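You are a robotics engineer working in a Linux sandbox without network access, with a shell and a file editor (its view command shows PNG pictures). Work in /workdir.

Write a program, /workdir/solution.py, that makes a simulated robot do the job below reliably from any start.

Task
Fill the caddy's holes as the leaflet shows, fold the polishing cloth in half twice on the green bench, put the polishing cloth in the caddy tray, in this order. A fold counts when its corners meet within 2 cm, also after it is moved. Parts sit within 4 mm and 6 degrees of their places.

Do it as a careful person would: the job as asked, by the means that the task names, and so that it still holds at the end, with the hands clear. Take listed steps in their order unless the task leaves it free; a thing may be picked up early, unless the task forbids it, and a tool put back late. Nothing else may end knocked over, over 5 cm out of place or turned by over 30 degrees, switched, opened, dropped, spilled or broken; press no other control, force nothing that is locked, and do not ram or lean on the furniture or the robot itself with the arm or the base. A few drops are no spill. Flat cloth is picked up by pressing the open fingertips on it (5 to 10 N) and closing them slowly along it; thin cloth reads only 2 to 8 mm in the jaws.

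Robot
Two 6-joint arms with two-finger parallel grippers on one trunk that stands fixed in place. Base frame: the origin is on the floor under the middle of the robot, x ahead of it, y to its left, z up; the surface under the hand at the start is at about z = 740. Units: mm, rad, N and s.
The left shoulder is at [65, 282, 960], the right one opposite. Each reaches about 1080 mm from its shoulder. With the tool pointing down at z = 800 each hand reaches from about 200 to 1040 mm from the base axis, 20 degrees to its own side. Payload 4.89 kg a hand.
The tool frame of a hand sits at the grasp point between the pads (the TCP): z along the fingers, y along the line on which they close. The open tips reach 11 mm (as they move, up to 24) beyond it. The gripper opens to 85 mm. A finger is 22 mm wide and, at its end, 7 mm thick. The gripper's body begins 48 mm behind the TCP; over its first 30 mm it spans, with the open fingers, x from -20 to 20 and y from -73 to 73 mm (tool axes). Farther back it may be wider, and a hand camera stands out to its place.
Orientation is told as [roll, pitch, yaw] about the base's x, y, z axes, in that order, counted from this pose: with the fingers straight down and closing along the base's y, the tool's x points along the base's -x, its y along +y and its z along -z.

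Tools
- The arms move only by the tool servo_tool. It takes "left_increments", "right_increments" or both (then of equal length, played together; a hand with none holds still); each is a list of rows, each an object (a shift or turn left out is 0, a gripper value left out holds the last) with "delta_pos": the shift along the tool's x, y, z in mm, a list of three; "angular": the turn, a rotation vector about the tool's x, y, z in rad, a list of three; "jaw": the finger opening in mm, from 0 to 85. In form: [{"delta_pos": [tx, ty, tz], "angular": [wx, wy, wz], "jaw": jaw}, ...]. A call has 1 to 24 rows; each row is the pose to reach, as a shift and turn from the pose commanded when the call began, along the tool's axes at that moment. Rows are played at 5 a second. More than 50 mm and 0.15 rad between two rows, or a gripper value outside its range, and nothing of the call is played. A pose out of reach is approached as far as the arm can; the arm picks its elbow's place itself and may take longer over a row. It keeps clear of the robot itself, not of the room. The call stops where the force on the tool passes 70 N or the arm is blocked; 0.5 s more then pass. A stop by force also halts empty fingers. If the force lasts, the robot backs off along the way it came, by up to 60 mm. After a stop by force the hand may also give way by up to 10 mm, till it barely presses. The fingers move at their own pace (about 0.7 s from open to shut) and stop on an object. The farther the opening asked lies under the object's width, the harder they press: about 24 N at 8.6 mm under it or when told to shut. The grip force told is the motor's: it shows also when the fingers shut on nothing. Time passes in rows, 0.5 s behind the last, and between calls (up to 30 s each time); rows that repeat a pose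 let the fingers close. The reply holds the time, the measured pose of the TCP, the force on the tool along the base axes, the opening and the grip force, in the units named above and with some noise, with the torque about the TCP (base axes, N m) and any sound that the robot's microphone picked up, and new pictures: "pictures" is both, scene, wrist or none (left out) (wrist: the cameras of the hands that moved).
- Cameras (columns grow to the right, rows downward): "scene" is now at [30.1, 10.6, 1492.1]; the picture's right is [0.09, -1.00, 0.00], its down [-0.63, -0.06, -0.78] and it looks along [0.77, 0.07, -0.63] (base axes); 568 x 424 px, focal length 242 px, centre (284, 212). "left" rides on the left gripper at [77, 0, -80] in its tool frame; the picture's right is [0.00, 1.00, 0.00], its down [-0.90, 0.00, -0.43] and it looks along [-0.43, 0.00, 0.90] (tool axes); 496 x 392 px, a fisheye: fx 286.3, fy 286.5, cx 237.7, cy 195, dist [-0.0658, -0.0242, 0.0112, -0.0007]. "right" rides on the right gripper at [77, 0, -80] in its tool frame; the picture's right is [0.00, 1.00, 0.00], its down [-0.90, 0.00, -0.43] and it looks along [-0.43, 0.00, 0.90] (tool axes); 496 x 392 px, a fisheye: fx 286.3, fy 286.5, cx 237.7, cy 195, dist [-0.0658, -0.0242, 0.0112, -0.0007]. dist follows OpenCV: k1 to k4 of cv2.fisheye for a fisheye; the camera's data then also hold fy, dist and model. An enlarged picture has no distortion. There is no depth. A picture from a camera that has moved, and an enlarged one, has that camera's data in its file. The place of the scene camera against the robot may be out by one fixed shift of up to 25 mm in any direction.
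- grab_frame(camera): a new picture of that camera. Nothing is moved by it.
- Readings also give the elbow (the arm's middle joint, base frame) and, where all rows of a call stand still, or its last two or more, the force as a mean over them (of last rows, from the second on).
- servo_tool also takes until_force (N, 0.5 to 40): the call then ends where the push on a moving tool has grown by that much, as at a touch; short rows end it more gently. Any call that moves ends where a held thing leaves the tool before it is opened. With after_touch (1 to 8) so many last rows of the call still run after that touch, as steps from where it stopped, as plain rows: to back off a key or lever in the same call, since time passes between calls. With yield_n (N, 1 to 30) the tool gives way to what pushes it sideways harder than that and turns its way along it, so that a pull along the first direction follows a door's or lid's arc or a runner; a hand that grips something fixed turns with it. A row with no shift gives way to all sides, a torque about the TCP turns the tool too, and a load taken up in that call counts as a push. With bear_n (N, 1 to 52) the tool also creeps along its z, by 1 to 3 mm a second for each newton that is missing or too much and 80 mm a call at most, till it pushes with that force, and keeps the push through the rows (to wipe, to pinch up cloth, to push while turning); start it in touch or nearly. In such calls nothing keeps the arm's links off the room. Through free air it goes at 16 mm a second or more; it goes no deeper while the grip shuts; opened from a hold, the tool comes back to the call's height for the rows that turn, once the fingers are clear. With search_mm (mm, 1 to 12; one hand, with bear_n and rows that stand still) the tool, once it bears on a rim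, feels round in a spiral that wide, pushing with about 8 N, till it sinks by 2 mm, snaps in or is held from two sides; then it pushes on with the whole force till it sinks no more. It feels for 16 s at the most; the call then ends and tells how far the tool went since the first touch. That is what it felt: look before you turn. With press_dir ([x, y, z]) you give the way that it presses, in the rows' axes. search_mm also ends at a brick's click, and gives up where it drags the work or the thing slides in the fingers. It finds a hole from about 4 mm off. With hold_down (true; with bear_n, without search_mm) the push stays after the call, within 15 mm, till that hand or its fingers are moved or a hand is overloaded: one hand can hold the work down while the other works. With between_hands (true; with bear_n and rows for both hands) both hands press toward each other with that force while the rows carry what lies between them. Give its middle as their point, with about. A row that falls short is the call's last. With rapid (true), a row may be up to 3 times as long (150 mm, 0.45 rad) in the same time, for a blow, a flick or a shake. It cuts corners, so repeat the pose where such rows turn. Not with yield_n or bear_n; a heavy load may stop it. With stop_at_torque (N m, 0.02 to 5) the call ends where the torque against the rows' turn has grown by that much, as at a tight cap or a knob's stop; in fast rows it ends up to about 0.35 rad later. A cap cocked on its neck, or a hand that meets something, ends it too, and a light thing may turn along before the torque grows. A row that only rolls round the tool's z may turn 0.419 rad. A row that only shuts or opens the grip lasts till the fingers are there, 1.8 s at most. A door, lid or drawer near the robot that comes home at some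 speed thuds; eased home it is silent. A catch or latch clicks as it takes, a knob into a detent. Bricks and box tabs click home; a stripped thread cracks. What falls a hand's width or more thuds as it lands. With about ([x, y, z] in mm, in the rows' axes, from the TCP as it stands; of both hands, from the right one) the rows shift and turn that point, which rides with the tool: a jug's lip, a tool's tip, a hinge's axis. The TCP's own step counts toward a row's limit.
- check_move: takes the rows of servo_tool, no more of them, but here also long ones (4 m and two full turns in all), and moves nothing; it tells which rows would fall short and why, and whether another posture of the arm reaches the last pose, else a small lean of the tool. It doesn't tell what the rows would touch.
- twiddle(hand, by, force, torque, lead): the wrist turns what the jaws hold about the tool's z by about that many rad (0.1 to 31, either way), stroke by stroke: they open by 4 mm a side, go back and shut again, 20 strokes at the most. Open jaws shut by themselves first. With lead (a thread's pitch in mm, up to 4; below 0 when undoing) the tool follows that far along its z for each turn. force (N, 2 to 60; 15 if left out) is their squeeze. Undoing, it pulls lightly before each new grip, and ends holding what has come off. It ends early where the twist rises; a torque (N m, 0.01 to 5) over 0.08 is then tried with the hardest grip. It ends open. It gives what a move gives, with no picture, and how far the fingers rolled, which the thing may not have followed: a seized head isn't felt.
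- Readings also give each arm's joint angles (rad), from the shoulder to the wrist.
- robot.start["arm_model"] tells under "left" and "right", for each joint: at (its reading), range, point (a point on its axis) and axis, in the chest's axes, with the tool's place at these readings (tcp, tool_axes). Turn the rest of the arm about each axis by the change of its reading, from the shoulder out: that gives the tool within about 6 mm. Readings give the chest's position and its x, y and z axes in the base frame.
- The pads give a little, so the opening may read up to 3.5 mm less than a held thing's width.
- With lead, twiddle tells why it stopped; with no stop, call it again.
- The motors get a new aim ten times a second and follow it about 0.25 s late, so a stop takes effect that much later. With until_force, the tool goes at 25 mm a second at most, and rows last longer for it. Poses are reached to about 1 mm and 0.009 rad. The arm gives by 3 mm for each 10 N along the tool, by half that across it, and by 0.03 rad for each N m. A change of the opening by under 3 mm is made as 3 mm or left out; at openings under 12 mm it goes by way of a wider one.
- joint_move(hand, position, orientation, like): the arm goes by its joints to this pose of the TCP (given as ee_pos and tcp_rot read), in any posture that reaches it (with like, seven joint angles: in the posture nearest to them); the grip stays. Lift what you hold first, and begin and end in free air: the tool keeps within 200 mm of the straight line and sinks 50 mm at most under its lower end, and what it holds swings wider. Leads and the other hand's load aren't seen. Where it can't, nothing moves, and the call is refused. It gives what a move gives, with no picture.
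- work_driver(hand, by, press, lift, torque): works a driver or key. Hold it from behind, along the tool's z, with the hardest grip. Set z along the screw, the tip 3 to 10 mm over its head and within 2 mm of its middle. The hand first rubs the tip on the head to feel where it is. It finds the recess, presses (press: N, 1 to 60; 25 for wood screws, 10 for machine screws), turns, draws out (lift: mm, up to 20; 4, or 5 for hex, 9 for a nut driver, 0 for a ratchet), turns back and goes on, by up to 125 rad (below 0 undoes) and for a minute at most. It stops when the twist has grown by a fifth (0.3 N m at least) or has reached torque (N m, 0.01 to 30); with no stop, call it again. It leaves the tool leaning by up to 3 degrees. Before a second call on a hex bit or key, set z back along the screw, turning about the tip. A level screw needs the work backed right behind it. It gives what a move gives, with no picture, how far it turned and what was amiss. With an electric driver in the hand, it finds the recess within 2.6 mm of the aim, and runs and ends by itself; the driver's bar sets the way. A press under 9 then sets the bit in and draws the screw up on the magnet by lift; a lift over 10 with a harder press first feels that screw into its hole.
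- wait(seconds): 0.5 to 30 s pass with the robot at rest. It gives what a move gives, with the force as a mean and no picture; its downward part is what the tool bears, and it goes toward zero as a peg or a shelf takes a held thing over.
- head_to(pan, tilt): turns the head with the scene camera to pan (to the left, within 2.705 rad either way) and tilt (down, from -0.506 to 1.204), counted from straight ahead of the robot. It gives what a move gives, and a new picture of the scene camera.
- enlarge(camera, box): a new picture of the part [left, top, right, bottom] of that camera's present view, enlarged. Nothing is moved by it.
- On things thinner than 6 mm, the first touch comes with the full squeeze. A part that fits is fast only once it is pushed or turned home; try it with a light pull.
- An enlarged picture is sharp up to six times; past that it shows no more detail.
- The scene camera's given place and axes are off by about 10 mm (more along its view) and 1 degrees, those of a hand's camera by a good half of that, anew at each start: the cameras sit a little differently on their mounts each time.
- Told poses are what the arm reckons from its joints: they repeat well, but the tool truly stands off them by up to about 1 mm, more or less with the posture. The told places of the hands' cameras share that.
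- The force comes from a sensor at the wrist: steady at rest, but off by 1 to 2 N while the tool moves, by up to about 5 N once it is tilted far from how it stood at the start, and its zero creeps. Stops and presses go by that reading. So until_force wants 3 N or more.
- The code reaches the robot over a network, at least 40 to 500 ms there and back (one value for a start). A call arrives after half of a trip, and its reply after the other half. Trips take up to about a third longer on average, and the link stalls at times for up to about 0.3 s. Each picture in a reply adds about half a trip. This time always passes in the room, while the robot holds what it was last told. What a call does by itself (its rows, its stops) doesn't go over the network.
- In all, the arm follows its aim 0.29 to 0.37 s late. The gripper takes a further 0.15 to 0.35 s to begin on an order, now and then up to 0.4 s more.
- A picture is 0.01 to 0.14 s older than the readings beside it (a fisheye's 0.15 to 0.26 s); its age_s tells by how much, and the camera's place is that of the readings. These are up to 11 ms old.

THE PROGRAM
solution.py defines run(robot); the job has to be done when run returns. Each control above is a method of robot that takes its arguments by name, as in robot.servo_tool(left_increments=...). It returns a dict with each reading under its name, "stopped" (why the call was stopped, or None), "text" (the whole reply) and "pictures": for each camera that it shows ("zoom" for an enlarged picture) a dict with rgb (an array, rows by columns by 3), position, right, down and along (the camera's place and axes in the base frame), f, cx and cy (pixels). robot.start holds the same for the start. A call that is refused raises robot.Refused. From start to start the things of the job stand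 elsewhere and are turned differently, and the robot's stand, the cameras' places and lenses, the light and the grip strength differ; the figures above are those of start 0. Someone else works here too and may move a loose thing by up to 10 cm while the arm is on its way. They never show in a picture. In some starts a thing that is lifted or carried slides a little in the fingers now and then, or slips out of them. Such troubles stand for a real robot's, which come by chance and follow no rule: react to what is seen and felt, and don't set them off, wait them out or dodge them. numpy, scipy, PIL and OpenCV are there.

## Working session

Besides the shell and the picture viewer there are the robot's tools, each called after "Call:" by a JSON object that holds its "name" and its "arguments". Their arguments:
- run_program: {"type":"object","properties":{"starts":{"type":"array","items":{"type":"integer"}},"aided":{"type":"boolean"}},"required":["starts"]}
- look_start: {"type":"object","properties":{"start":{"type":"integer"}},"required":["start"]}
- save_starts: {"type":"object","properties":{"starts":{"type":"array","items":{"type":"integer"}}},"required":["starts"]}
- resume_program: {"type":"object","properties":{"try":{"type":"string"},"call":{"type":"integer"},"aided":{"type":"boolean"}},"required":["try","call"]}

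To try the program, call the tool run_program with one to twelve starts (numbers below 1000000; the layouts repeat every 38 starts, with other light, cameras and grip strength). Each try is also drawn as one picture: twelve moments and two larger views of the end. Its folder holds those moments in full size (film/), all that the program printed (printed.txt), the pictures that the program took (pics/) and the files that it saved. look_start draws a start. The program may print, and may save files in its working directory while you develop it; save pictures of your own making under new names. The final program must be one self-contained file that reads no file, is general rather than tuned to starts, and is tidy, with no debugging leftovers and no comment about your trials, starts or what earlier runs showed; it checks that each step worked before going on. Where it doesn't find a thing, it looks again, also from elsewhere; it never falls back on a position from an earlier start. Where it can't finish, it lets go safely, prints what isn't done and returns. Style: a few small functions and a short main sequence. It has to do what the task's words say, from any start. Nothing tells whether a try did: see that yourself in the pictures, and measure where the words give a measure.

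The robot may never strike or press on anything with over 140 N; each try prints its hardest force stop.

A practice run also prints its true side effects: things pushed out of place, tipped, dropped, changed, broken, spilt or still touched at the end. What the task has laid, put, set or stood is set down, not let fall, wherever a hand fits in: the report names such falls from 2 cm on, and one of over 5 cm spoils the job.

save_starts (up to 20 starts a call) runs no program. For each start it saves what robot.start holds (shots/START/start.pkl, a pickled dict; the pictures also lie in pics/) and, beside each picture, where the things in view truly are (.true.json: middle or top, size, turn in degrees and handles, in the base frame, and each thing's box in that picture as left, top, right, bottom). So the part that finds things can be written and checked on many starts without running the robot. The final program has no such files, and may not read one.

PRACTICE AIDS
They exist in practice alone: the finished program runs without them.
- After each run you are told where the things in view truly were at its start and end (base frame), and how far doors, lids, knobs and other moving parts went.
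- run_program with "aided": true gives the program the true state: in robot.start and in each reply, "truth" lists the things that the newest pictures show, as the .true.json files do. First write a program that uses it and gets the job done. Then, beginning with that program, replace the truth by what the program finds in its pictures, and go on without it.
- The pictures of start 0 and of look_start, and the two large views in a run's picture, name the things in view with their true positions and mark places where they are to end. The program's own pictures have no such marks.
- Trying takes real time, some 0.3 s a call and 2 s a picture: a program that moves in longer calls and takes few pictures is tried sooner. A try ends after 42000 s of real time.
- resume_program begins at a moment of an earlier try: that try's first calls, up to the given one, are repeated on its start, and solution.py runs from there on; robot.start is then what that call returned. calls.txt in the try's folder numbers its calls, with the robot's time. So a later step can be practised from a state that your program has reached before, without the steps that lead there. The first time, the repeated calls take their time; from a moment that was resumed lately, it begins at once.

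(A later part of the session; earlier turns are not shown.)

```bash
cd /workdir && cat src/e_rig.py src/y_main.py src/z_dev.py src/x_base.py src/x1.py; cat build.sh
```

```text
# ---------------------------------------------------------------- the arms

def arm_plane(hand, pose):
    """The heading of the plane in which the arm lies, how far the arm is stretched (at most 817)
    and the way from the wrist to the joint before it."""
    wrist = pose.at((0, 0, -242)) - (60, 420 * SIDE[hand], 960)
    azimuth = heading(wrist) + SIDE[hand] * np.arcsin(134 / max(norm(wrist[:2]), 134))
    lateral = turn(azimuth)[:, 1]
    link = -100 * unit(np.cross(pose.R[:, 2], lateral))
    return azimuth, norm(wrist + link + 134 * SIDE[hand] * lateral), link


def angles(hand, pose):
    """Roll, pitch and yaw of a hand; the yaw is the one that the wrist gets to without winding up."""
    roll, pitch, yaw = Rotation.from_matrix(pose.R @ tool(UP).R.T).as_euler("xyz")
    azimuth = arm_plane(hand, pose)[0]
    return np.array([roll, pitch, azimuth + wrap(yaw - azimuth)])


def orientation(roll_pitch_yaw):
    return Rotation.from_euler("xyz", roll_pitch_yaw).as_matrix() @ tool(UP).R


def twist(hand, pose):
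    """How far the wrist is turned from its middle."""
    return abs(wrap(heading(-pose.R[:, 0]) - arm_plane(hand, pose)[0]))


def cramped(hand, pose):
    """Whether the wrist is so near to its shoulder that the arm would meet the trunk."""
    return norm(pose.at((0, 0, -242))[:2] - (60, 420 * SIDE[hand])) < 295


def reaches(hand, pose):
    return arm_plane(hand, pose)[1] < 803 and twist(hand, pose) < 2.7 and not cramped(hand, pose)


def leaned(hand, pose):
    """The pose, leant about the fingertips as little as the arm's reach requires."""
    axis = turn(arm_plane(hand, pose)[0])[:, 1] * (1 if cramped(hand, pose) else -1)
    for lean in np.arange(0, 0.9, 0.03):
        leant = spun(pose, lean, axis, (0, 0, tips(0))).shifted(11 * np.sin(lean) * UP)
        if arm_plane(hand, leant)[1] < 803 and not cramped(hand, leant):
            break
    return leant


def tips(jaw):
    """How far the fingertips reach beyond the TCP."""
    return 24 - 13 * (jaw / 85) ** 3


def body(hand, pose, jaw):
    """A hand with its camera and wrist, taken as a few balls: (centres, radii)."""
    end = tips(jaw)
    balls = np.array([(0, 0, -242, 56), (0, 0, -242, 54), (0, 0, -170, 45), (0, 0, -115, 42), (0, 0, -72, 24),
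                      (86, 0, -98, 34)]
                     + [(x, side * y, z, r) for side in (-1, 1) for x, y, z, r in (
                         (-6, jaw / 2 + 4, end - 5, 5), (6, jaw / 2 + 4, end - 5, 5),
                         (0, jaw / 2 + 9, end - 25, 12), (0, jaw / 2 + 16, end - 50, 18), (0, 48, -66, 22))])
    centres = pose.at(balls[:, :3])
    centres[0] += arm_plane(hand, pose)[2]
    return centres, balls[:, 3]


def clearance(hand, pose, jaw, points):
    """The least gap between a hand and the points."""
    centres, radii = body(hand, pose, jaw)
    return (norm(centres[:, None] - points, axis=2).min(1) - radii).min()


def apart(poses, jaw):
    """The least gap between the two hands."""
    (a, radii), (b, _) = (body(hand, poses[hand], jaw) for hand in HANDS)
    return (norm(a[:, None] - b, axis=2) - radii - radii[:, None]).min()


def steps(routes, step):
    """The hands' poses at short, common steps along their routes."""
    stops = np.array([[np.r_[pose.p, angles(hand, pose)] for pose in route]
                      for hand, route in routes.items()]).swapaxes(0, 1)
    path = []
    for a, b in zip(stops, stops[1:]):
        count = max(norm((b - a)[:, :3], axis=1).max() / step, np.abs(b - a)[:, 3:].sum(1).max() / 0.14)
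        path += list(np.linspace(a, b, int(count) + 2)[1:])
    return [{hand: Pose(q[:3], orientation(q[3:])) for hand, q in zip(routes, stop)} for stop in path]


def row(base, pose, jaw):
    change = relative(base, pose)
    return {"delta_pos": change.p.tolist(), "angular": Rotation.from_matrix(change.R).as_rotvec().tolist(),
            **({} if jaw is None else {"jaw": float(jaw)})}


class Rig:
    """The robot, with its latest readings."""

    def __init__(self, robot):
        self.robot, self.now = robot, dict(robot.start)
        self.mounts = {hand: np.zeros(6) for hand in HANDS}
        self.grips = {}

    def call(self, control, **arguments):
        try:
            reply = getattr(self.robot, control)(**arguments)
        except self.robot.Refused as refusal:
            raise Trouble(f"the robot refused: {refusal}") from refusal
        self.now.update(reply)
        return reply

    def pose(self, hand):
        return Pose(np.array(self.now[hand + "_ee_pos"], float), orientation(self.now[hand + "_tcp_rot"]))

    def poses(self):
        return {hand: self.pose(hand) for hand in HANDS}

    def width(self, hand):
        return self.now[hand + "_grip_width"]

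    def holds(self, hand):
        return self.now[hand + "_gripper_force"] > 5 and self.width(hand) > 0.7

    def rows(self, rows, **options):
        return self.call("servo_tool", **{hand + "_increments": rows[hand] for hand in rows}, **options)

    def jaws(self, hands, openings, **options):
        self.rows({hand: [{"jaw": float(w)} for w in openings] for hand in hands}, **options)

    def move(self, routes, step=45, jaw=None, **options):
        """Takes the hands in step through their lists of poses. Tells whether a touch ended the move."""
        empty = jaw is not None or not any(map(self.holds, routes))
        bases = self.poses()
        path = steps({hand: [bases[hand], *route] for hand, route in routes.items()}, step)
        while path:
            leg = path[:24]
            rows = {hand: [row(bases[hand], stop[hand], jaw) for stop in leg] for hand in routes}
            stopped = self.rows(rows, **options)["stopped"]
            if not stopped:
                bases, path = leg[-1], path[24:]
            elif empty and "left the tool" in stopped:  # cloth has slid off an open finger
                bases = self.poses()
                done = np.argmin([sum(norm(stop[hand].p - bases[hand].p) for hand in routes) for stop in leg])
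                path = path[max(done, 1):]
            elif "until_force" in options:
                return True
            else:
                raise Trouble(stopped)
        return False

    def rise(self, hands, by, step=30):
        self.move({hand: [self.pose(hand).shifted(by * UP)] for hand in hands}, step)

    def views(self, hands):
        """Pictures from these hands' cameras, taken once they are at rest."""
        pictures = self.rows({hand: [{}] for hand in hands}, pictures="wrist")["pictures"]
        return [View(pictures[hand], self.mounts[hand]) for hand in hands]

    def view(self, hand):
        return self.views([hand])[0]


def parked(hand):
    return tool((540, 520 * SIDE[hand], 1120))


def approach(rig, poses, jaw=85):
    """Brings open hands down to these poses from above; a hand that has none gets out of the way."""
    routes = {hand: [parked(hand)] * 2 for hand in HANDS}
    for hand, pose in poses.items():
        here = rig.pose(hand).p
        above = pose.shifted(0.25 * (here - pose.p))
        routes[hand] = [Pose(xyz(above.p, max(above.p[2], BENCH + 190)), pose.R), pose]
    rig.move(routes, jaw=jaw)


def run(robot):
    rig, known = Rig(robot), {}
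    try:
        calibrate(rig)
        fill_caddy(rig, known)
        pack_cloth(rig, known)
    except Trouble as trouble:
        print(f"Not done: {trouble}")
    rig.move(aside(rig))
import time as _time, pickle as _pickle, builtins as _b, traceback as _tb
np.set_printoptions(precision=1,suppress=True,linewidth=200)
_log=open('log.txt','w')
def LOG(*a):
    _b.print(*[round(float(x),2) if isinstance(x,(float,np.floating)) else x for x in a],file=_log,flush=True)
def print(*a):
    LOG('PRINT',*a)
TRUTH={}
class _Spy:
    def __init__(s,robot):
        s._r=robot;s.start=robot.start;s.Refused=robot.Refused;s.n=0;s.t0=_time.time();s.last={}
        s.see(robot.start)
    def see(s,r):
        for t in r.get('truth') or []:
            TRUTH[t['name']]=t
            if 'centre' not in t: continue
            if 'own_corners' in t:
                d=(np.array(t['own_corners']).astype(int).tolist(),t['lies_open'],t['top_z'])
            else: d=(t['centre'],t.get('yaw'),t.get('tilt'))
            if s.last.get(t['name'])!=d: LOG('      TRUE',t['name'],*d)
            s.last[t['name']]=d
    def __getattr__(s,name):
        def f(**k):
            try: r=getattr(s._r,name)(**k)
            except s.Refused as e:
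                LOG('REFUSED',name,e);raise
            s.n+=1
            hs=[h for h in HANDS if h+'_increments' in k]
            o={a:b for a,b in k.items() if 'increments' not in a and a!='press_dir'}
            extra=[l for l in r['text'].split('\n') if not l.startswith(('left_','right_','chest','head','time_s','left joints','right joints','truth')) and 'has an f' not in l]
            LOG(f"  #{s.n} {name[:5]} t={r.get('time_s')}/{_time.time()-s.t0:.0f}",*[f"{h[0].upper()}{len(k[h+'_increments'])} {r[h+'_ee_pos']} {np.degrees(r[h+'_tcp_rot']).round().astype(int)} F{r[h+'_wrist_force']} w{r[h+'_grip_width']} g{r[h+'_gripper_force']:.0f}".replace(', ',' ') for h in hs],o or '',*[e.replace('the force on the tool changed by as much as was asked','touch').replace("; the commanded pose now lies on the row's line, as far along as the tool got",'')[:230] for e in extra])
            s.see(r)
            return r
        return f
_run=run
def run(robot):
    spy=_SC['spy']=_Spy(robot)
    try: _run(spy)
    except Exception: LOG('CRASH',_tb.format_exc());_b.print('CRASH',_tb.format_exc()[-70:])
    _b.print('real',round(_time.time()-spy.t0))
_fit_mounts=fit_mounts
def fit_mounts(shots):
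    r=_fit_mounts(shots);LOG('mounts',r);_pickle.dump(r[0],open('mounts.pkl','wb'));return r
_SC={}
def ZOOM(rig,P,half=250):
    if 'c' not in _SC: _SC['c']=View(rig.call('grab_frame',camera='scene')['pictures']['scene'])
    c=_SC['c'];P=np.array(P,float);u,v=c.pixels(P);r=half*c.picture['f']/((P-c.eye)@c.axes[2])
    im=rig.call('enlarge',camera='scene',box=[int(max(0,u-r*1.33)),int(max(0,v-r)),int(min(568,u+r*1.33)),int(min(424,v+r))])['pictures']['zoom']['rgb']
    cv2.imwrite(f'my_{rig.robot.n:04d}z.jpg',im[...,::-1])
_sheet_in=sheet_in
def sheet_in(view,centre,*a):
    _SC['v']=view,centre;return _sheet_in(view,centre,*a)
def _mark(view,c,N,cell,corners):
    im=view.plan(c,N,cell)[::-1,::-1,::-1].copy()
    px=lambda p:(int(N-(p[1]-c[1])/cell),int(N-(p[0]-c[0])/cell))
    for k in corners:
        cv2.line(im,px(k.p),px(k.p-20*cell*k.inward),(255,255,255),2);cv2.putText(im,f'{k.doubt:.0f}',px(k.p+cell*(-24*k.inward+(-6,10,0))),0,0.7,(255,255,255),2)
    t=TRUTH.get('polishing cloth')
    if t:
        for i,p in enumerate(t['own_corners']): cv2.circle(im,px(p),3,(0,0,255),-1);cv2.putText(im,str(i),px(np.array(p)+0.15*(c-p)),0,0.7,(0,0,200),2)
    return im
def SHEET(rig,sheet):
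    view,centre=_SC['v'];c=xyz((sheet.outline.min(0)+sheet.outline.max(0))/2,centre[2]);N=260
    im=_mark(view,c,N,1.0,[k for k in sheet.corners if k.doubt<95])
    cv2.putText(im,f'{sheet.cover:.2f}',(5,N*2-72),0,0.8,(255,255,255),2)
    cv2.imwrite(f'my_{rig.robot.n:04d}s.jpg',im[65:-65])
    LOG('SHEET',sheet.cover,*[f'({k.p[0]:.0f},{k.p[1]:.0f}) d{k.doubt:.0f}' for k in sheet.corners if k.doubt<95])
def CLOSE(point,near):
    view=_SC['v'][0]
    _SC['k']=_SC.get('k',0)+1
    cv2.imwrite(f'my_{_SC["spy"].n:04d}_{_SC["k"]:02d}c.jpg',_mark(view,xyz(point,742),160,0.4,near)[40:-40])
    t=TRUTH.get('polishing cloth')
    LOG('CLOSE',point[:2],*[f'({k.p[0]:.0f},{k.p[1]:.0f}) d{k.doubt:.0f} off{np.sort(norm((np.array(t["own_corners"])-k.p)[:,:2],axis=1))[:2].round() if t else 0}' for k in near])
def _traced(name):
    f=globals()[name]
    def g(*a,**k):
        LOG('ENTER',name,*[getattr(x,'__name__',x) for x in a if isinstance(x,str) or callable(x)])
        r=f(*a,**k);LOG('EXIT',name);return r
    globals()[name]=g
for _n in 'pinch_up lay_by_two lay_by_one first_fold second_fold stow slide_out clamp'.split(): _traced(_n)
def own():
    return np.array(TRUTH['polishing cloth']['own_corners'],float)
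def inward(C,k):
    return unit((unit(C[(k+1)%4]-C[k])+unit(C[k-1]-C[k]))*(1,1,0))
def hz(rig,h,P,half):
    c=rig.view(h);P=np.array(P,float);u,v=c.pixels(P);r=half*c.picture['f']/norm(P-c.eye)
    im=rig.call('enlarge',camera=h,box=[int(max(0,u-r*1.33)),int(max(0,v-r)),int(min(496,u+r*1.33)),int(min(392,v+r))])['pictures']['zoom']['rgb']
    cv2.imwrite(f'my_{rig.robot.n:04d}h.jpg',im[...,::-1])
def hv(rig,hs=HANDS):
    for h,v in zip(hs,rig.views(hs)): cv2.imwrite(f'my_{rig.robot.n:04d}{h[0]}.jpg',v.rgb[110:380,60:420,::-1])
def tr(f,*a,**k):
    try: return f(*a,**k)
    except Trouble as t: LOG('TROUBLE',t)
def mounts(rig,run):
    rig.mounts=_pickle.load(open(f'/workdir/runs/{run}/mounts.pkl','rb'))
def resumed(robot,run):
    rig=Rig(robot);rig.call('wait',seconds=0.5);mounts(rig,run)
    a,b=_pickle.load(open(f'/workdir/runs/{run}/site.pkl','rb'))
    return rig,Site(a[0]-9*(run<"039"),*a[1:]),Pose(*b)
def knowing(caddy):
    return {CADDY.name:caddy,**{p.name:hole(p,caddy) for p in PARTS}}
def tipzoom(rig,h):
    im=rig.call('enlarge',camera=h,box=[158,150,318,270])['pictures']['zoom']['rgb']
    cv2.imwrite(f'my_{rig.robot.n:04d}h.jpg',im[...,::-1])
def scrape(rig,hand,point,inward,depth=22,opening=40,tilt=0.0,bear=7,pics=False):
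    s=min((1,-1),key=lambda s:twist(hand,tool(point,heading(inward)-s*np.pi/2)))
    pose=tool(xyz(point+(depth-opening/2)*inward,BENCH+6+tips(opening)),heading(inward)-s*np.pi/2)
    pose=spun(pose,tilt,np.cross(inward,UP),(0,0,tips(opening)))
    rig.move({hand:[pose.shifted(30*UP)]},20,jaw=opening)
    rig.move({hand:[pose]},5,until_force=6)
    rig.rows({hand:[{}]*5},bear_n=bear)
    for ws in ([np.arange(opening-4,11,-4.),[8,4,0,0,0,0]] if pics else [list(np.arange(opening-4,3,-4.))+[0]*4]):
        w0=rig.width(hand)
        rig.rows({hand:[{'jaw':float(w),'delta_pos':((w0-w)/2*inward@pose.R).tolist()} for w in ws]},bear_n=bear)
        if pics: tipzoom(rig,hand)
RUN='050_start0'
def run(robot):
    rig,site,caddy=resumed(robot,RUN)
    release(rig,holders(rig))
    edge=open_edge(see_cloth(rig,site,'left',own().mean(0)),site)
    stack=second_fold(rig,site,first_fold(rig,site,edge))
    stow(rig,site,caddy,stack);check_stowed(rig,site,caddy)
#!/bin/bash
# build.sh main.py -> development build
cd /workdir; cat src/a_head.py src/b_models.py src/c_view.py src/e_rig.py src/d_calib.py src/f_parts.py "$@" src/z_dev.py > solution.py; python3 -m py_compile solution.py; date
```

```bash
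cd /workdir && cat src/a_head.py src/b_models.py src/c_view.py src/d_calib.py
```

```text
"""Packs the polishing kit: four parts go into the caddy's holes, then the cloth is spread,
folded twice and laid in the tray. Lengths are in mm, angles in rad, in the base frame."""
import contextlib
import itertools
from collections import namedtuple

import cv2
import numpy as np
from scipy.ndimage import gaussian_filter1d
from scipy.optimize import least_squares
from scipy.spatial.transform import Rotation

BENCH = 740.0
HANDS = ("left", "right")
SIDE = {"left": 1, "right": -1}
UP = np.array([0.0, 0.0, 1.0])
norm = np.linalg.norm


class Trouble(Exception):
    """A step did not work."""


# ---------------------------------------------------------------- geometry

class Pose(namedtuple("Pose", "p R")):
    """A position and a rotation matrix."""

    def at(self, points):
        return np.asarray(points, float) @ self.R.T + self.p

    def local(self, points):
        return (points - self.p) @ self.R

    def shifted(self, by):
        return Pose(self.p + by, self.R)


def joined(outer, inner):
    return Pose(outer.at(inner.p), outer.R @ inner.R)


def relative(outer, pose):
    return Pose(outer.local(pose.p), outer.R.T @ pose.R)


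def turn(angle, axis=UP):
    return Rotation.from_rotvec(angle * np.asarray(axis, float)).as_matrix()


def xyz(point, z=0.0):
    return np.array([point[0], point[1], z], float)


def unit(v):
    return v / (norm(v, axis=-1, keepdims=True) + 1e-9)


def heading(v):
    return np.arctan2(v[1], v[0])


def wrap(angle):
    return (angle + np.pi) % (2 * np.pi) - np.pi


def tool(point, yaw=0.0, pitch=0.0):
    """A hand's pose. With no yaw and pitch the fingers point down and close along y."""
    return Pose(np.array(point, float), turn(yaw) @ turn(np.pi + pitch, (0, 1, 0)))


# ---------------------------------------------------------------- what the things look like
# A shape is a list of convex pieces, each with its colour; its origin is the middle of its foot.

GREEN, WOOD = (70, 110, 85), (205, 175, 140)


def ring(radius, z, x=0.0, y=0.0):
    a = np.linspace(0, 2 * np.pi, 48, endpoint=False)
    return np.c_[x + radius * np.cos(a), y + radius * np.sin(a), np.full(len(a), z)]


def oblong(length, width, z, x=0.0, y=0.0):
    return np.array([[x + i * length / 2, y + j * width / 2, z]
                     for i, j in ((-1, -1), (1, -1), (1, 1), (-1, 1))])


def lathe(*bands):
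    """A round shape from bands (lower z, its radius, upper z, its radius, colour)."""
    return [(np.r_[ring(r0, z0), ring(r1, z1)], colour) for z0, r0, z1, r1, colour in bands]


def caddy_shape():
    """The outer box, the tray's floor, the rims, the rack and the rack's four holes."""
    shade = (120, 95, 68)
    pieces = [(np.r_[oblong(220, 303, 0), oblong(220, 303, RIM)], shade),
              (oblong(204, 209, FLOOR, y=TRAY[1]), (175, 155, 115)),
              (oblong(220, 8, RIM, y=-147.5), WOOD), (oblong(220, 86, RIM, y=RACK), WOOD)]
    pieces += [(oblong(8, 303, RIM, x), WOOD) for x in (-106, 106)]
    pieces += [(ring(radius, RIM, x, RACK), shade) for radius, x in ((23, -79), (15, -31), (28, 24))]
    return pieces + [(oblong(38, 72, RIM, 83, RACK), shade)]


RIM, FLOOR, RACK, TRAY = 28.0, 6.0, 108.5, (0.0, -39.0, 6.0)

# period: the turn after which a thing looks the same again (0 if it is round); width: between
# the jaws; grip: the height at which it is held; hole: its place along the caddy's rack.
Thing = namedtuple("Thing", "name period width grip hole shape")
CADDY = Thing("caddy", 2 * np.pi, None, None, None, caddy_shape())
PARTS = (  # in the leaflet's order
    Thing("shellac bottle", 0, 44, 76, -79, lathe(
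        (0, 22, 28, 22, (50, 75, 45)), (28, 22, 67.5, 22, (200, 195, 175)),
        (67.5, 22, 75, 22, (85, 50, 22)), (75, 22, 90, 10, (100, 55, 20)),
        (100.5, 12.5, 116, 12.5, (35, 35, 38)))),
    Thing("oil dropper", 0, 28, 62, -31, lathe(
        (0, 14, 61.5, 14, (180, 185, 185)), (61.5, 14, 72, 8, (190, 195, 195)),
        (71.5, 8.5, 83.5, 8.5, (150, 35, 35)), (83.5, 3.5, 102, 2, (140, 28, 28)))),
    Thing("beeswax jar", 0, 56, 50, 24, lathe(
        (0, 27, 11.5, 27, (140, 150, 140)), (11.5, 27, 41.5, 27, (28, 65, 45)),
        (41.5, 28, 52.5, 28, (100, 85, 25)), (52.5, 28, 54, 26.5, (165, 125, 35)))),
    Thing("cork block", np.pi, 70, 43, 83, [
        (np.r_[oblong(36, 70, 0), oblong(36, 70, 45)], (135, 90, 52)),
        (oblong(36, 70, 45), (195, 140, 88))]),
)


# ---------------------------------------------------------------- pictures

class View:
    """A picture and its camera, whose pose is corrected by a shift and a turn of its mount."""

    def __init__(self, picture, mount=np.zeros(6)):
        self.picture, self.rgb = picture, picture["rgb"]
        told = np.array([picture["right"], picture["down"], picture["along"]])
        self.eye = picture["position"] + mount[:3] @ told
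        self.axes = turn(1.0, mount[3:]) @ told

    def pixels(self, points):
        x, y, z = np.moveaxis((points - self.eye) @ self.axes.T, -1, 0)
        lens = self.picture
        if lens.get("model") == "fisheye":
            r = np.hypot(x, y) + 1e-9
            angle = np.arctan2(r, z)
            scale = angle * np.polyval([*lens["dist"][::-1], 1], angle ** 2) / r
        else:
            scale = 1 / np.maximum(z, 1.0)
        return np.stack([lens["cx"] + lens["f"] * x * scale,
                         lens["cy"] + lens.get("fy", lens["f"]) * y * scale], -1)

    def plan(self, centre, cells, cell, image=None):
        """The picture cast onto the level plane around centre; rows run along x, columns along y."""
        image = self.rgb if image is None else image
        coarser = cell * self.picture["f"] / norm(centre - self.eye)
        if coarser > 1.3:
            image = cv2.GaussianBlur(image, None, 0.4 * coarser)
        x, y = np.mgrid[-cells:cells + 1, -cells:cells + 1] * cell
        where = self.pixels(centre + np.dstack([x, y, 0 * x])).astype(np.float32)
        return cv2.remap(image, where, None, cv2.INTER_LINEAR)

    def cast(self, points, z):
        """Where the lines of sight through the points meet the level z."""
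        rays = points - self.eye
        return self.eye + rays * (z - self.eye[2]) / np.minimum(rays[..., 2:], -1.0)


def draw(view, shape, pose, centre, cell, ground):
    """What View.plan would show around centre if the shape stood at this pose."""
    pieces = [(view.cast(pose.at(points), centre[2]) - centre, colour) for points, colour in shape]
    if (view.eye - centre) @ pose.R[:, 2] < 0:
        pieces.reverse()
    cells = int(min(max(np.abs(points).max() for points, _ in pieces) / cell, 400)) + 6
    size = 2 * cells + 1
    image = np.full((3 * size, 3 * size, 3), ground, np.uint8)
    for points, colour in pieces:
        corners = np.round(((points[:, 1::-1] / cell + cells) * 3 + 1) * 16).astype(np.int32)
        cv2.fillConvexPoly(image, cv2.convexHull(corners), colour, shift=4)
    return cv2.resize(image, (size, size), interpolation=cv2.INTER_AREA)


def edges(image):
    """Colour gradients, about 1 long at any clear edge whatever the light."""
    level = cv2.GaussianBlur(np.log(image.astype(np.float32) + 15), None, 1.0)
    level -= 0.6 * level.mean(2, keepdims=True)
    slopes = [cv2.Sobel(level, -1, i, 1 - i, scale=0.125) for i in (0, 1)]
    size = np.sqrt((slopes[0] ** 2 + slopes[1] ** 2).sum(2, keepdims=True) + 0.04 ** 2)
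    return [slope / size for slope in slopes]


def summit(before, best, after):
    """The offset of a parabola's top from the middle one of three values."""
    return np.clip(0.5 * (after - before) / max(2 * best - before - after, 1e-6), -1, 1)


def match(view, shape, pose, reach, cell, ground=GREEN):
    """Slides the shape by up to reach to where its edges fit best: (fit from 0 to 1, pose)."""
    centre = pose.at(np.mean([points.mean(0) for points, _ in shape], 0) * UP)
    model = edges(draw(view, shape, pose, centre, cell, ground))
    steps = int(reach / cell) + 1
    seen = edges(view.plan(centre, len(model[0]) // 2 + steps, cell))
    shown = view.plan(centre, len(model[0]) // 2, cell, np.ones(view.rgb.shape[:2], np.float32))
    weight = np.square(model).sum((0, 3))
    fit = sum(cv2.matchTemplate(a, b, cv2.TM_CCORR) for a, b in zip(seen, model))
    fit /= max((weight * shown).sum(), 0.6 * weight.sum())
    i, j = np.add(np.unravel_index(fit[1:-1, 1:-1].argmax(), (2 * steps - 1,) * 2), 1)
    best = np.array([i + summit(*fit[i - 1:i + 2, j]), j + summit(*fit[i, j - 1:j + 2])])
    return float(fit[i, j]), pose.shifted(xyz((best - steps) * cell))


def best_fit(fits):
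    return max(fits, key=lambda fit: fit[0])


def spun(pose, angle, axis=UP, pivot=(0, 0, 0)):
    """The pose turned about one of its own points."""
    R = turn(angle, axis) @ pose.R
    return Pose(pose.at(pivot) - R @ pivot, R)


def upright(pose):
    return pose.R[2, 2] > 0.9


def refine(view, thing, pose, cells, ground=GREEN):
    """Fits place and turn on ever finer grids: (fit, pose)."""
    points = np.vstack([points for points, _ in thing.shape])
    middle = (0, 0, points[:, 2].max() / 2)
    for cell in cells:
        if thing.period or not upright(pose):
            step = 1.5 * cell / norm(points - middle, axis=1).max()
            fits = [match(view, thing.shape, spun(pose, k * step, UP, middle), 4 * cell, cell, ground)
                    for k in range(-2, 3)]
            k = 1 + int(np.argmax([fit for fit, _ in fits[1:-1]]))
            rest = summit(*[fit for fit, _ in fits[k - 1:k + 2]])
            pose = spun(fits[k][1], rest * step, UP, middle)
        fit, pose = match(view, thing.shape, pose, 4 * cell, cell, ground)
    return fit, pose


def search(view, thing, centre, reach, stances=(Pose(np.zeros(3), np.eye(3)),)):
    """The best fit of a thing that rests on the bench within reach of centre: (fit, pose)."""
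    cell, tile, step = (7, 300, 6) if thing is CADDY else (3, 130, 15)
    count = round(reach / tile)
    fits = []
    for i, j in itertools.product(range(-count, count + 1), repeat=2):
        spot = xyz(centre, BENCH) + (i * tile, j * tile, 0)
        for stance in stances:
            period = thing.period if upright(stance) else thing.period or 2 * np.pi
            for yaw in np.arange(0, period + 1e-6, np.radians(step)):
                pose = Pose(spot + turn(yaw) @ stance.p, turn(yaw) @ stance.R)
                fits.append(match(view, thing.shape, pose, tile / 2 + cell, cell))
    fits.sort(key=lambda fit: -fit[0])
    return best_fit(refine(view, thing, pose, (cell, cell / 2)) for _, pose in fits[:6])


# ---------------------------------------------------------------- the hand cameras' mounts

def landmarks(view):
    """Small marks on and near the bench: their places, lines of sight and descriptors."""
    centre, cells, cell = view.cast(view.eye + 600 * view.axes[2] - 350 * UP, BENCH), 410, 0.8
    clear = np.zeros(view.rgb.shape[:2], np.uint8)  # of the lens's rim and of the fingers
    clear[8:235, 40:-50] = clear[235:360, 175:325] = 1
    gray = cv2.cvtColor(view.plan(centre, cells, cell), cv2.COLOR_RGB2GRAY)
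    sift = cv2.SIFT_create(nfeatures=1500, contrastThreshold=0.008, enable_precise_upscale=True)
    found = {k.pt: k.size for k in sift.detect(gray, view.plan(centre, cells, cell, clear))}
    marks, looks = sift.compute(gray, [cv2.KeyPoint(*at, size, 0) for at, size in found.items() if size < 14])
    places = np.array([centre + xyz((np.array(k.pt[::-1]) - cells) * cell) for k in marks])
    return places, unit((places - view.eye) @ view.axes.T), looks


def same_marks(a, b):
    """The lines of sight of those landmarks that two pictures share."""
    unlike = (a[2] ** 2).sum(1)[:, None] + (b[2] ** 2).sum(1) - 2 * a[2] @ b[2].T
    unlike[norm(a[0][:, None] - b[0], axis=2) > 40] = 1e9
    partner = unlike.argmin(1)
    first, second = np.partition(unlike, 1, axis=1)[:, :2].T
    sure = (first < 0.55 * second) & (first < 250 ** 2)
    sure &= unlike.argmin(0)[partner] == np.arange(len(partner))
    return zip(a[1][sure], b[1][partner[sure]])


def fit_mounts(shots):
    """The mounts that make the shots (hand, picture) agree, and how many marks then do."""
    marks = [landmarks(View(picture)) for _, picture in shots]
    pairs = [(i, j, *rays) for i, j in itertools.combinations(range(len(shots)), 2)
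             for rays in same_marks(marks[i], marks[j])]
    i, j, rays_i, rays_j = map(np.array, zip(*pairs))

    def gaps(mounts):
        """How far the two sights of each mark pass each other, and their parallax at the bench."""
        views = [View(picture, mounts.reshape(2, 6)[HANDS.index(hand)]) for hand, picture in shots]
        eyes, axes = np.array([v.eye for v in views]), np.array([v.axes for v in views])
        a, b = np.einsum("ni,nij->nj", rays_i, axes[i]), np.einsum("ni,nij->nj", rays_j, axes[j])
        gap = (eyes[i] + a * (BENCH - eyes[i, 2:]) / a[:, 2:]
               - eyes[j] - b * (BENCH - eyes[j, 2:]) / b[:, 2:])
        across = unit(np.cross(a, eyes[j] - eyes[i]) * (1, 1, 0))
        return (gap * across).sum(1), np.cross(gap, across)[:, 2]

    usual, mounts = np.tile([5, 5, 5, 0.01, 0.01, 0.01], 2), np.zeros(12)
    for scale, flat in ((4, 0), (1.5, 0), (0.6, 1)):
        def misfit(m):
            return np.r_[(np.array(gaps(m)).T * (1, flat)).ravel(), 0.3 * m / usual]
        mounts = least_squares(misfit, mounts, loss="cauchy", f_scale=scale, x_scale=usual).x
    return dict(zip(HANDS, mounts.reshape(2, 6))), int((np.abs(gaps(mounts)[0]) < 1).sum())


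def calibrate(rig):
    """Finds how the hand cameras really sit, from views of the bench out of several poses."""
    for aside in (0, 50):
        shots = []
        for x, y, z, yaw, pitch in ((720, 230, 1130, 0, 0), (740, 260, 960, 1.4, 0), (780, 230, 940, 0, 0.35),
                                    (740, 200, 960, -1.4, 0), (640, 230, 930, 0, -0.35)):
            rig.move({hand: [tool((x - aside, side * (y + aside), z), side * yaw, pitch)]
                      for hand, side in SIDE.items()}, jaw=85)
            shots += [(hand, view.picture) for hand, view in zip(HANDS, rig.views(HANDS))]
        rig.mounts, agreeing = fit_mounts(shots)
        if agreeing > 300:
            return
    raise Trouble("the hand cameras' pictures do not agree")
```

```bash
cd /workdir && cat src/f_parts.py
```

```text
# ---------------------------------------------------------------- surveying the bench

MAP, MAP_CELLS, MAP_CELL = np.array([800.0, 0.0, BENCH]), 140, 5.0
MAP_POINTS = MAP + np.dstack([*np.mgrid[-MAP_CELLS:MAP_CELLS + 1, -MAP_CELLS:MAP_CELLS + 1],
                              np.zeros((2 * MAP_CELLS + 1,) * 2)]) * MAP_CELL
LOOKOUTS = ((720, 220, 1200), (800, 150, 1060), (760, 430, 1100), (600, 160, 1080))
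FOUND = 0.62  # the least fit of a thing that is really there

Scene = namedtuple("Scene", "places bare cloth")


def colours(plan, least=0.32):
    """Masks of the bare bench and of yellow. The bench's own colour is the reference for both."""
    red, green, blue = np.moveaxis(np.log(cv2.GaussianBlur(plan, None, 0.7) + np.float32(8)), 2, 0)
    lit = plan.max(2) > 45
    greenness, yellowness = green - red, green - blue
    bench = lit & (greenness > np.percentile(greenness[lit], 92) - 0.12)
    greenness, yellowness = (c - np.median(c[bench]) for c in (greenness, yellowness))
    return lit & (greenness > -0.17) & (np.abs(yellowness) < 0.2), lit & (yellowness > least) & (greenness < -0.2)


def tidy(mask, size):
    """The mask without gaps and specks under this size."""
    kernel = np.ones((size, size), np.uint8)
    closed = cv2.morphologyEx(mask.astype(np.uint8), cv2.MORPH_CLOSE, kernel)
    return cv2.morphologyEx(closed, cv2.MORPH_OPEN, kernel)


def hole(part, caddy):
    return Pose(caddy.at((part.hole, RACK, FLOOR)), caddy.R)


def fallen_stances(part):
    """The ways in which a part may lie on its side, with its middle over the origin."""
    size = np.vstack([points for points, _ in part.shape]).max(0)
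    stances = [Pose(np.array([-size[2] / 2, 0, size[0]]), turn(np.pi / 2, (0, 1, 0))),
               Pose(np.array([0, size[2] / 2, size[1]]), turn(np.pi / 2, (1, 0, 0)))]
    return stances if part.period else stances[:1]


def find(views, thing, last):
    """A thing's pose on the bench, or None. It is first sought where it was last seen."""
    def attempts():
        if last is not None:
            yield best_fit(refine(view, thing, last, (3, 1.5)) for view in views)
        yield best_fit(search(view, thing, view.eye + (150, 0, 0), 260) for view in views)
        if thing is not CADDY:
            yield best_fit(search(view, thing, view.eye + (150, 0, 0), 260, fallen_stances(thing))
                           for view in views)
    return next((pose for fit, pose in attempts() if fit > FOUND), None)


def locate(views, part, caddy, last):
    """A part's pose in its hole or on the bench, or None. If it was felt to go in, a poorer sight will do."""
    place = hole(part, caddy)
    showing = [(np.maximum(points, (-np.inf, -np.inf, RIM - FLOOR)), colour) for points, colour in part.shape]
    fit, pose = best_fit(match(view, showing, place, 12, 1.5, ground) for view in views for ground in (WOOD, GREEN))
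    fit *= norm(pose.p - place.p) < 7
    if fit > 0.45 and last is not None and norm(last.p - place.p) < 15:
        return place
    pose = find(views, part, last)
    return place if fit > 0.58 and (pose is None or norm(pose.p - place.p) < 15) else pose


def survey(rig, known, wanted):
    """Looks over the bench, from further places if need be, till the caddy and the wanted parts are found."""
    places, masks = {}, []
    for x, y, z in LOOKOUTS:
        rig.move({hand: [tool((x, side * y, z))] for hand, side in SIDE.items()}, jaw=85)
        views = rig.views(HANDS)
        masks += [colours(view.plan(MAP, MAP_CELLS, MAP_CELL)) for view in views]
        if not (caddy := places.get(CADDY.name) or find(views, CADDY, known.get(CADDY.name))):
            continue
        places[CADDY.name] = caddy
        for part in PARTS:
            if pose := places.get(part.name) or locate(views, part, caddy, known.get(part.name)):
                places[part.name] = pose
        if all(part.name in places for part in wanted):
            known.update(places)
            bare, yellow = np.any(masks, 0)
            return Scene(places, tidy(bare, 3), tidy(yellow & ~bare, 3))
    raise Trouble("not found: " + ", ".join(t.name for t in (CADDY, *wanted) if t.name not in places))


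def is_seated(scene, part):
    return norm(scene.places[part.name].p - hole(part, scene.places[CADDY.name]).p) < 1


# ---------------------------------------------------------------- planning a part's move

Grasp = namedtuple("Grasp", "pose width cost")  # the pose is the hand's, in the part's frame
Plan = namedtuple("Plan", "cost hand grasp source target")


def skin(thing):
    """Points all over a thing."""
    if thing is CADDY:
        return np.array([(x, y, RIM) for x in range(-110, 111, 10) for y in range(-150, 151, 10)
                         if abs(x) > 100 or not -145 < y < 65])
    rims = [np.split(points, 2) if np.ptp(points[:, 2]) else (points, np.roll(points, 1, 0))
            for points, _ in thing.shape]
    return np.vstack([np.linspace(a, b, 4)[:, ::len(a) // 12 or 1].reshape(-1, 3) for a, b in rims])


def obstacles(scene, but=None):
    """Points on the cloth, the caddy and the parts."""
    heap = MAP_POINTS[::3, ::3][scene.cloth[::3, ::3] > 0] + 30 * UP
    if but is not None:
        heap = heap[norm(heap - scene.places[but.name].p, axis=1) > 60]
    return np.vstack([heap] + [scene.places[thing.name].at(skin(thing)) for thing in (CADDY, *PARTS)
                               if thing is not but and thing.name in scene.places])


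def grasps(part, pose):
    """Ways to hold a part: leaning helps the reach, and lets a fallen part be stood up."""
    sides = [(0, part.width)] + ([(np.pi / 2, 36)] if part.period else [])
    leans = (0, -4, 4, -10, 10, -20, 20, -30, 30, -40, 40) if upright(pose) else (-45, 45, -60, 60, -35, 35)
    for (yaw, width), lean in itertools.product(sides, leans):
        for back in (0,) if upright(pose) else (0, 8, 17):
            hand = tool((0, 0, part.grip * (1 if upright(pose) else 0.75)), yaw, np.radians(lean))
            yield Grasp(Pose(hand.at((0, 0, -back)), hand.R), width, abs(lean) / 4 + back / 2)


def best_stance(hand, part, pose, grasp, jaw, points):
    """Of a part's like-looking poses, the one at which this grasp suits the arm best: (cost, pose)."""
    options = [(np.inf, pose)]
    for angle in np.arange(0, 2 * np.pi, part.period or (np.pi / 12 if upright(pose) else np.pi)):
        stance = Pose(pose.p, pose.R @ turn(angle))
        held = joined(stance, grasp.pose)
        if held.R[2, 2] < -0.45 and abs(held.R[2, 1]) < 0.1 and reaches(hand, held.shifted(70 * UP)):
            centres, radii = body(hand, held, jaw)
            gap = min(clearance(hand, held, jaw, points), 4 * (centres[:, 2] - radii - BENCH).min())
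            options.append((2 * twist(hand, held) ** 2 + max(14 - gap, 0) + 20 * max(1 - gap, 0), stance))
    return min(options, key=lambda option: option[0])


def relay_spot(scene, part):
    """A bare place that both hands reach, where a part can be stood and taken up afresh."""
    own = norm(MAP_POINTS - scene.places[part.name].p, axis=2) < 45
    room = cv2.distanceTransform(scene.bare | own, cv2.DIST_L2, 5) * MAP_CELL
    far = np.hypot(MAP_POINTS[..., 0] - 60, np.abs(MAP_POINTS[..., 1]) + 420)
    merit = np.minimum(room, 85) - 0.5 * np.maximum(far - 870, 0) - 0.02 * np.abs(far - 800)
    return MAP_POINTS[np.unravel_index(merit.argmax(), merit.shape)]


def plan_move(scene, part, target, into_hole):
    """The cheapest way for either hand to take the part to the target."""
    points, source, plans = obstacles(scene, part), scene.places[part.name], []
    for hand, grasp in itertools.product(HANDS, grasps(part, source)):
        if into_hole and (grasp.width != part.width or grasp.cost > 5):
            continue
        take, start = best_stance(hand, part, source, grasp, min(grasp.width + 24, 85), points)
        put, end = best_stance(hand, part, target, grasp, grasp.width + 10, points) if take < np.inf else (0, None)
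        plans.append(Plan(take + put + grasp.cost, hand, grasp, start, end))
    return min(plans, key=lambda plan: plan.cost, default=Plan(np.inf, *[None] * 4))


# ---------------------------------------------------------------- moving a part

def highest(hand, pose, z):
    """The pose raised towards z, as far as the arm reaches."""
    while pose.p[2] < z and reaches(hand, pose.shifted(5 * UP)):
        pose = pose.shifted(5 * UP)
    return pose


def sight(rig, hand, part, pose):
    """The part's pose from close by."""
    fit, pose = refine(rig.view(hand), part, pose, (3, 1))
    if fit < 0.45:
        raise Trouble(f"the {part.name} is not where it was")
    return pose


def pick(rig, part, plan):
    """Closes the hand on the part and gives the part's pose in the hand's frame."""
    hand, grasp = plan.hand, plan.grasp
    approach(rig, {hand: highest(hand, joined(plan.source, grasp.pose), BENCH + 155)})
    pose = sight(rig, hand, part, plan.source)
    rig.move({hand: [joined(pose, grasp.pose).shifted(65 * UP)]}, jaw=min(grasp.width + 24, 85))
    pose = sight(rig, hand, part, pose)
    held = joined(pose, grasp.pose)
    if rig.move({hand: [held.shifted(60 * UP), held]}, 10, until_force=6):
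        raise Trouble(f"the hand met something on its way down to the {part.name}")
    view = rig.view(hand)
    if view.eye[2] > pose.at(skin(part))[:, 2].max() + 25:
        fit, closer = refine(view, part, pose, (1.5, 0.6))
        LOG('closer',fit,closer.p-pose.p)
        pose = closer if fit > 0.45 else pose
        rig.move({hand: [joined(pose, grasp.pose)]})
    rig.jaws([hand], [grasp.width + 8, grasp.width + 3, grasp.width - 2, grasp.width - 12])
    if abs(rig.width(hand) + 1 - grasp.width) > 4:
        raise Trouble(f"the {part.name} is not in the jaws")
    inside = relative(rig.pose(hand), pose)
    squared = turn(-heading((inside.R @ grasp.pose.R)[:, 0])) if part.period else np.eye(3)
    return Pose(inside.p * (1, 0, 1), squared @ inside.R)  # the jaws centre it and square it up


def holding(target, inside):
    """The hand's pose that puts a held part at the target."""
    R = target.R @ inside.R.T
    return Pose(target.p - R @ inside.p, R)


def carry(rig, scene, part, plan, inside, goal):
    """Takes the held part over to the goal, no higher than what is in the way requires."""
    hand, points = plan.hand, obstacles(scene, part)
    start, end = rig.pose(hand), holding(goal, inside)
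    way = np.linspace(start.p, end.p, 30)
    near = norm(points[:, None, :2] - way[:, :2], axis=2).min(1)
    top = max(points[near < 60, 2].max(initial=BENCH), points[near < 115, 2].max(initial=BENCH) - 60)
    z = max(top + part.grip + 16, end.p[2])
    over = [highest(hand, pose, z) for pose in (start, end)]
    rig.move({hand: [over[0]]}, 20)
    rig.move({hand: [over[1], end]}, 35)
    if abs(rig.width(hand) + 1 - plan.grasp.width) > 4:
        raise Trouble(f"the {part.name} has slipped from the jaws")


def let_go(rig, hand, width):
    rig.jaws([hand], [width + 3, min(width + 12, 85)])
    rig.move({hand: [highest(hand, rig.pose(hand), BENCH + 165)]}, 25)


def lower(rig, hand, seat):
    """Lowers the held part gently towards its seat. Gives how far short of that it comes to rest."""
    rig.move({hand: [seat.shifted(z * UP) for z in (31, 30)]}, 10)
    rig.move({hand: [seat.shifted(29 * UP)]})
    rig.move({hand: [seat.shifted(-4 * UP)]}, 2, until_force=4)
    LOG('depth',rig.pose(hand).p-seat.p)
    return rig.pose(hand).p[2] - seat.p[2]


def insert(rig, scene, plan, inside):
    """Lines the held part up with its hole and feels it in. Tells whether it stands on the hole's floor."""
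    hand, caddy = plan.hand, scene.places[CADDY.name]
    fit, closer = refine(rig.view(hand), CADDY, caddy, (1.2, 0.7))
    LOG('caddy fit',fit,closer.p,np.degrees(heading(closer.R[:,0])))
    if fit < 0.2:
        return False
    for place in (closer, caddy, closer) if fit > 0.45 else (caddy, closer, caddy):
        seat = holding(joined(place, relative(caddy, plan.target)), inside)
        short = lower(rig, hand, seat)
        if short > 2:
            feeling = {"search_mm": 4} if short > 19 else {}
            rig.rows({hand: [{}] * 8}, bear_n=8, press_dir=(-UP @ seat.R).tolist(), **feeling)
            LOG('searched',rig.pose(hand).p-seat.p)
        if rig.pose(hand).p[2] < seat.p[2] + 8:  # it may have slid in the jaws
            return True
        rig.rise([hand], seat.p[2] + 36 - rig.pose(hand).p[2], 10)
    return False


def move_part(rig, scene, part):
    """Puts the part in its hole or, if no hand can do that in one go, on a place in between.
    Gives its new pose."""
    plan = plan_move(scene, part, hole(part, scene.places[CADDY.name]), True)
    direct = plan.cost < 60
    if not direct:
        spot = relay_spot(scene, part)
        plan = min((plan_move(scene, part, Pose(spot, turn(yaw)), False)
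                    for yaw in np.arange(0, part.period + 1e-6, np.pi / 4)), key=lambda plan: plan.cost)
    LOG('plan',part.name,direct,plan.cost,plan.hand,plan.grasp.cost,plan.source.p,plan.target and plan.target.p)
    if plan.cost == np.inf:
        raise Trouble(f"the {part.name} is out of reach")
    inside = pick(rig, part, plan)
    carry(rig, scene, part, plan, inside, plan.target.shifted((36 if direct else 14) * UP))
    if direct and not insert(rig, scene, plan, inside):
        direct, plan = False, plan._replace(target=plan.source)
        carry(rig, scene, part, plan, inside, plan.target.shifted(14 * UP))
    if not direct:
        rig.move({plan.hand: [holding(plan.target.shifted(-10 * UP), inside)]}, 2, until_force=4)
    let_go(rig, plan.hand, plan.grasp.width)
    return plan.target


def withdraw(rig):
    """Sets down whatever the hands hold and lifts them clear."""
    for hand in HANDS:
        if rig.holds(hand):
            here = rig.pose(hand)
            rig.move({hand: [Pose(xyz(here.p, BENCH + 20), here.R)]}, 4, until_force=4)
        let_go(rig, hand, min(rig.width(hand) + 3, 82))


def fill_caddy(rig, known):
    for _ in range(6 * len(PARTS)):
        scene = survey(rig, known, PARTS)
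        left = [part for part in PARTS if not is_seated(scene, part)]
        if not left:
            return scene
        try:
            known[left[0].name] = move_part(rig, scene, left[0])
        except Trouble as trouble:
            print(f"Trying again: {trouble}")
            withdraw(rig)
    raise Trouble(f"the {left[0].name} is not in its hole")
```

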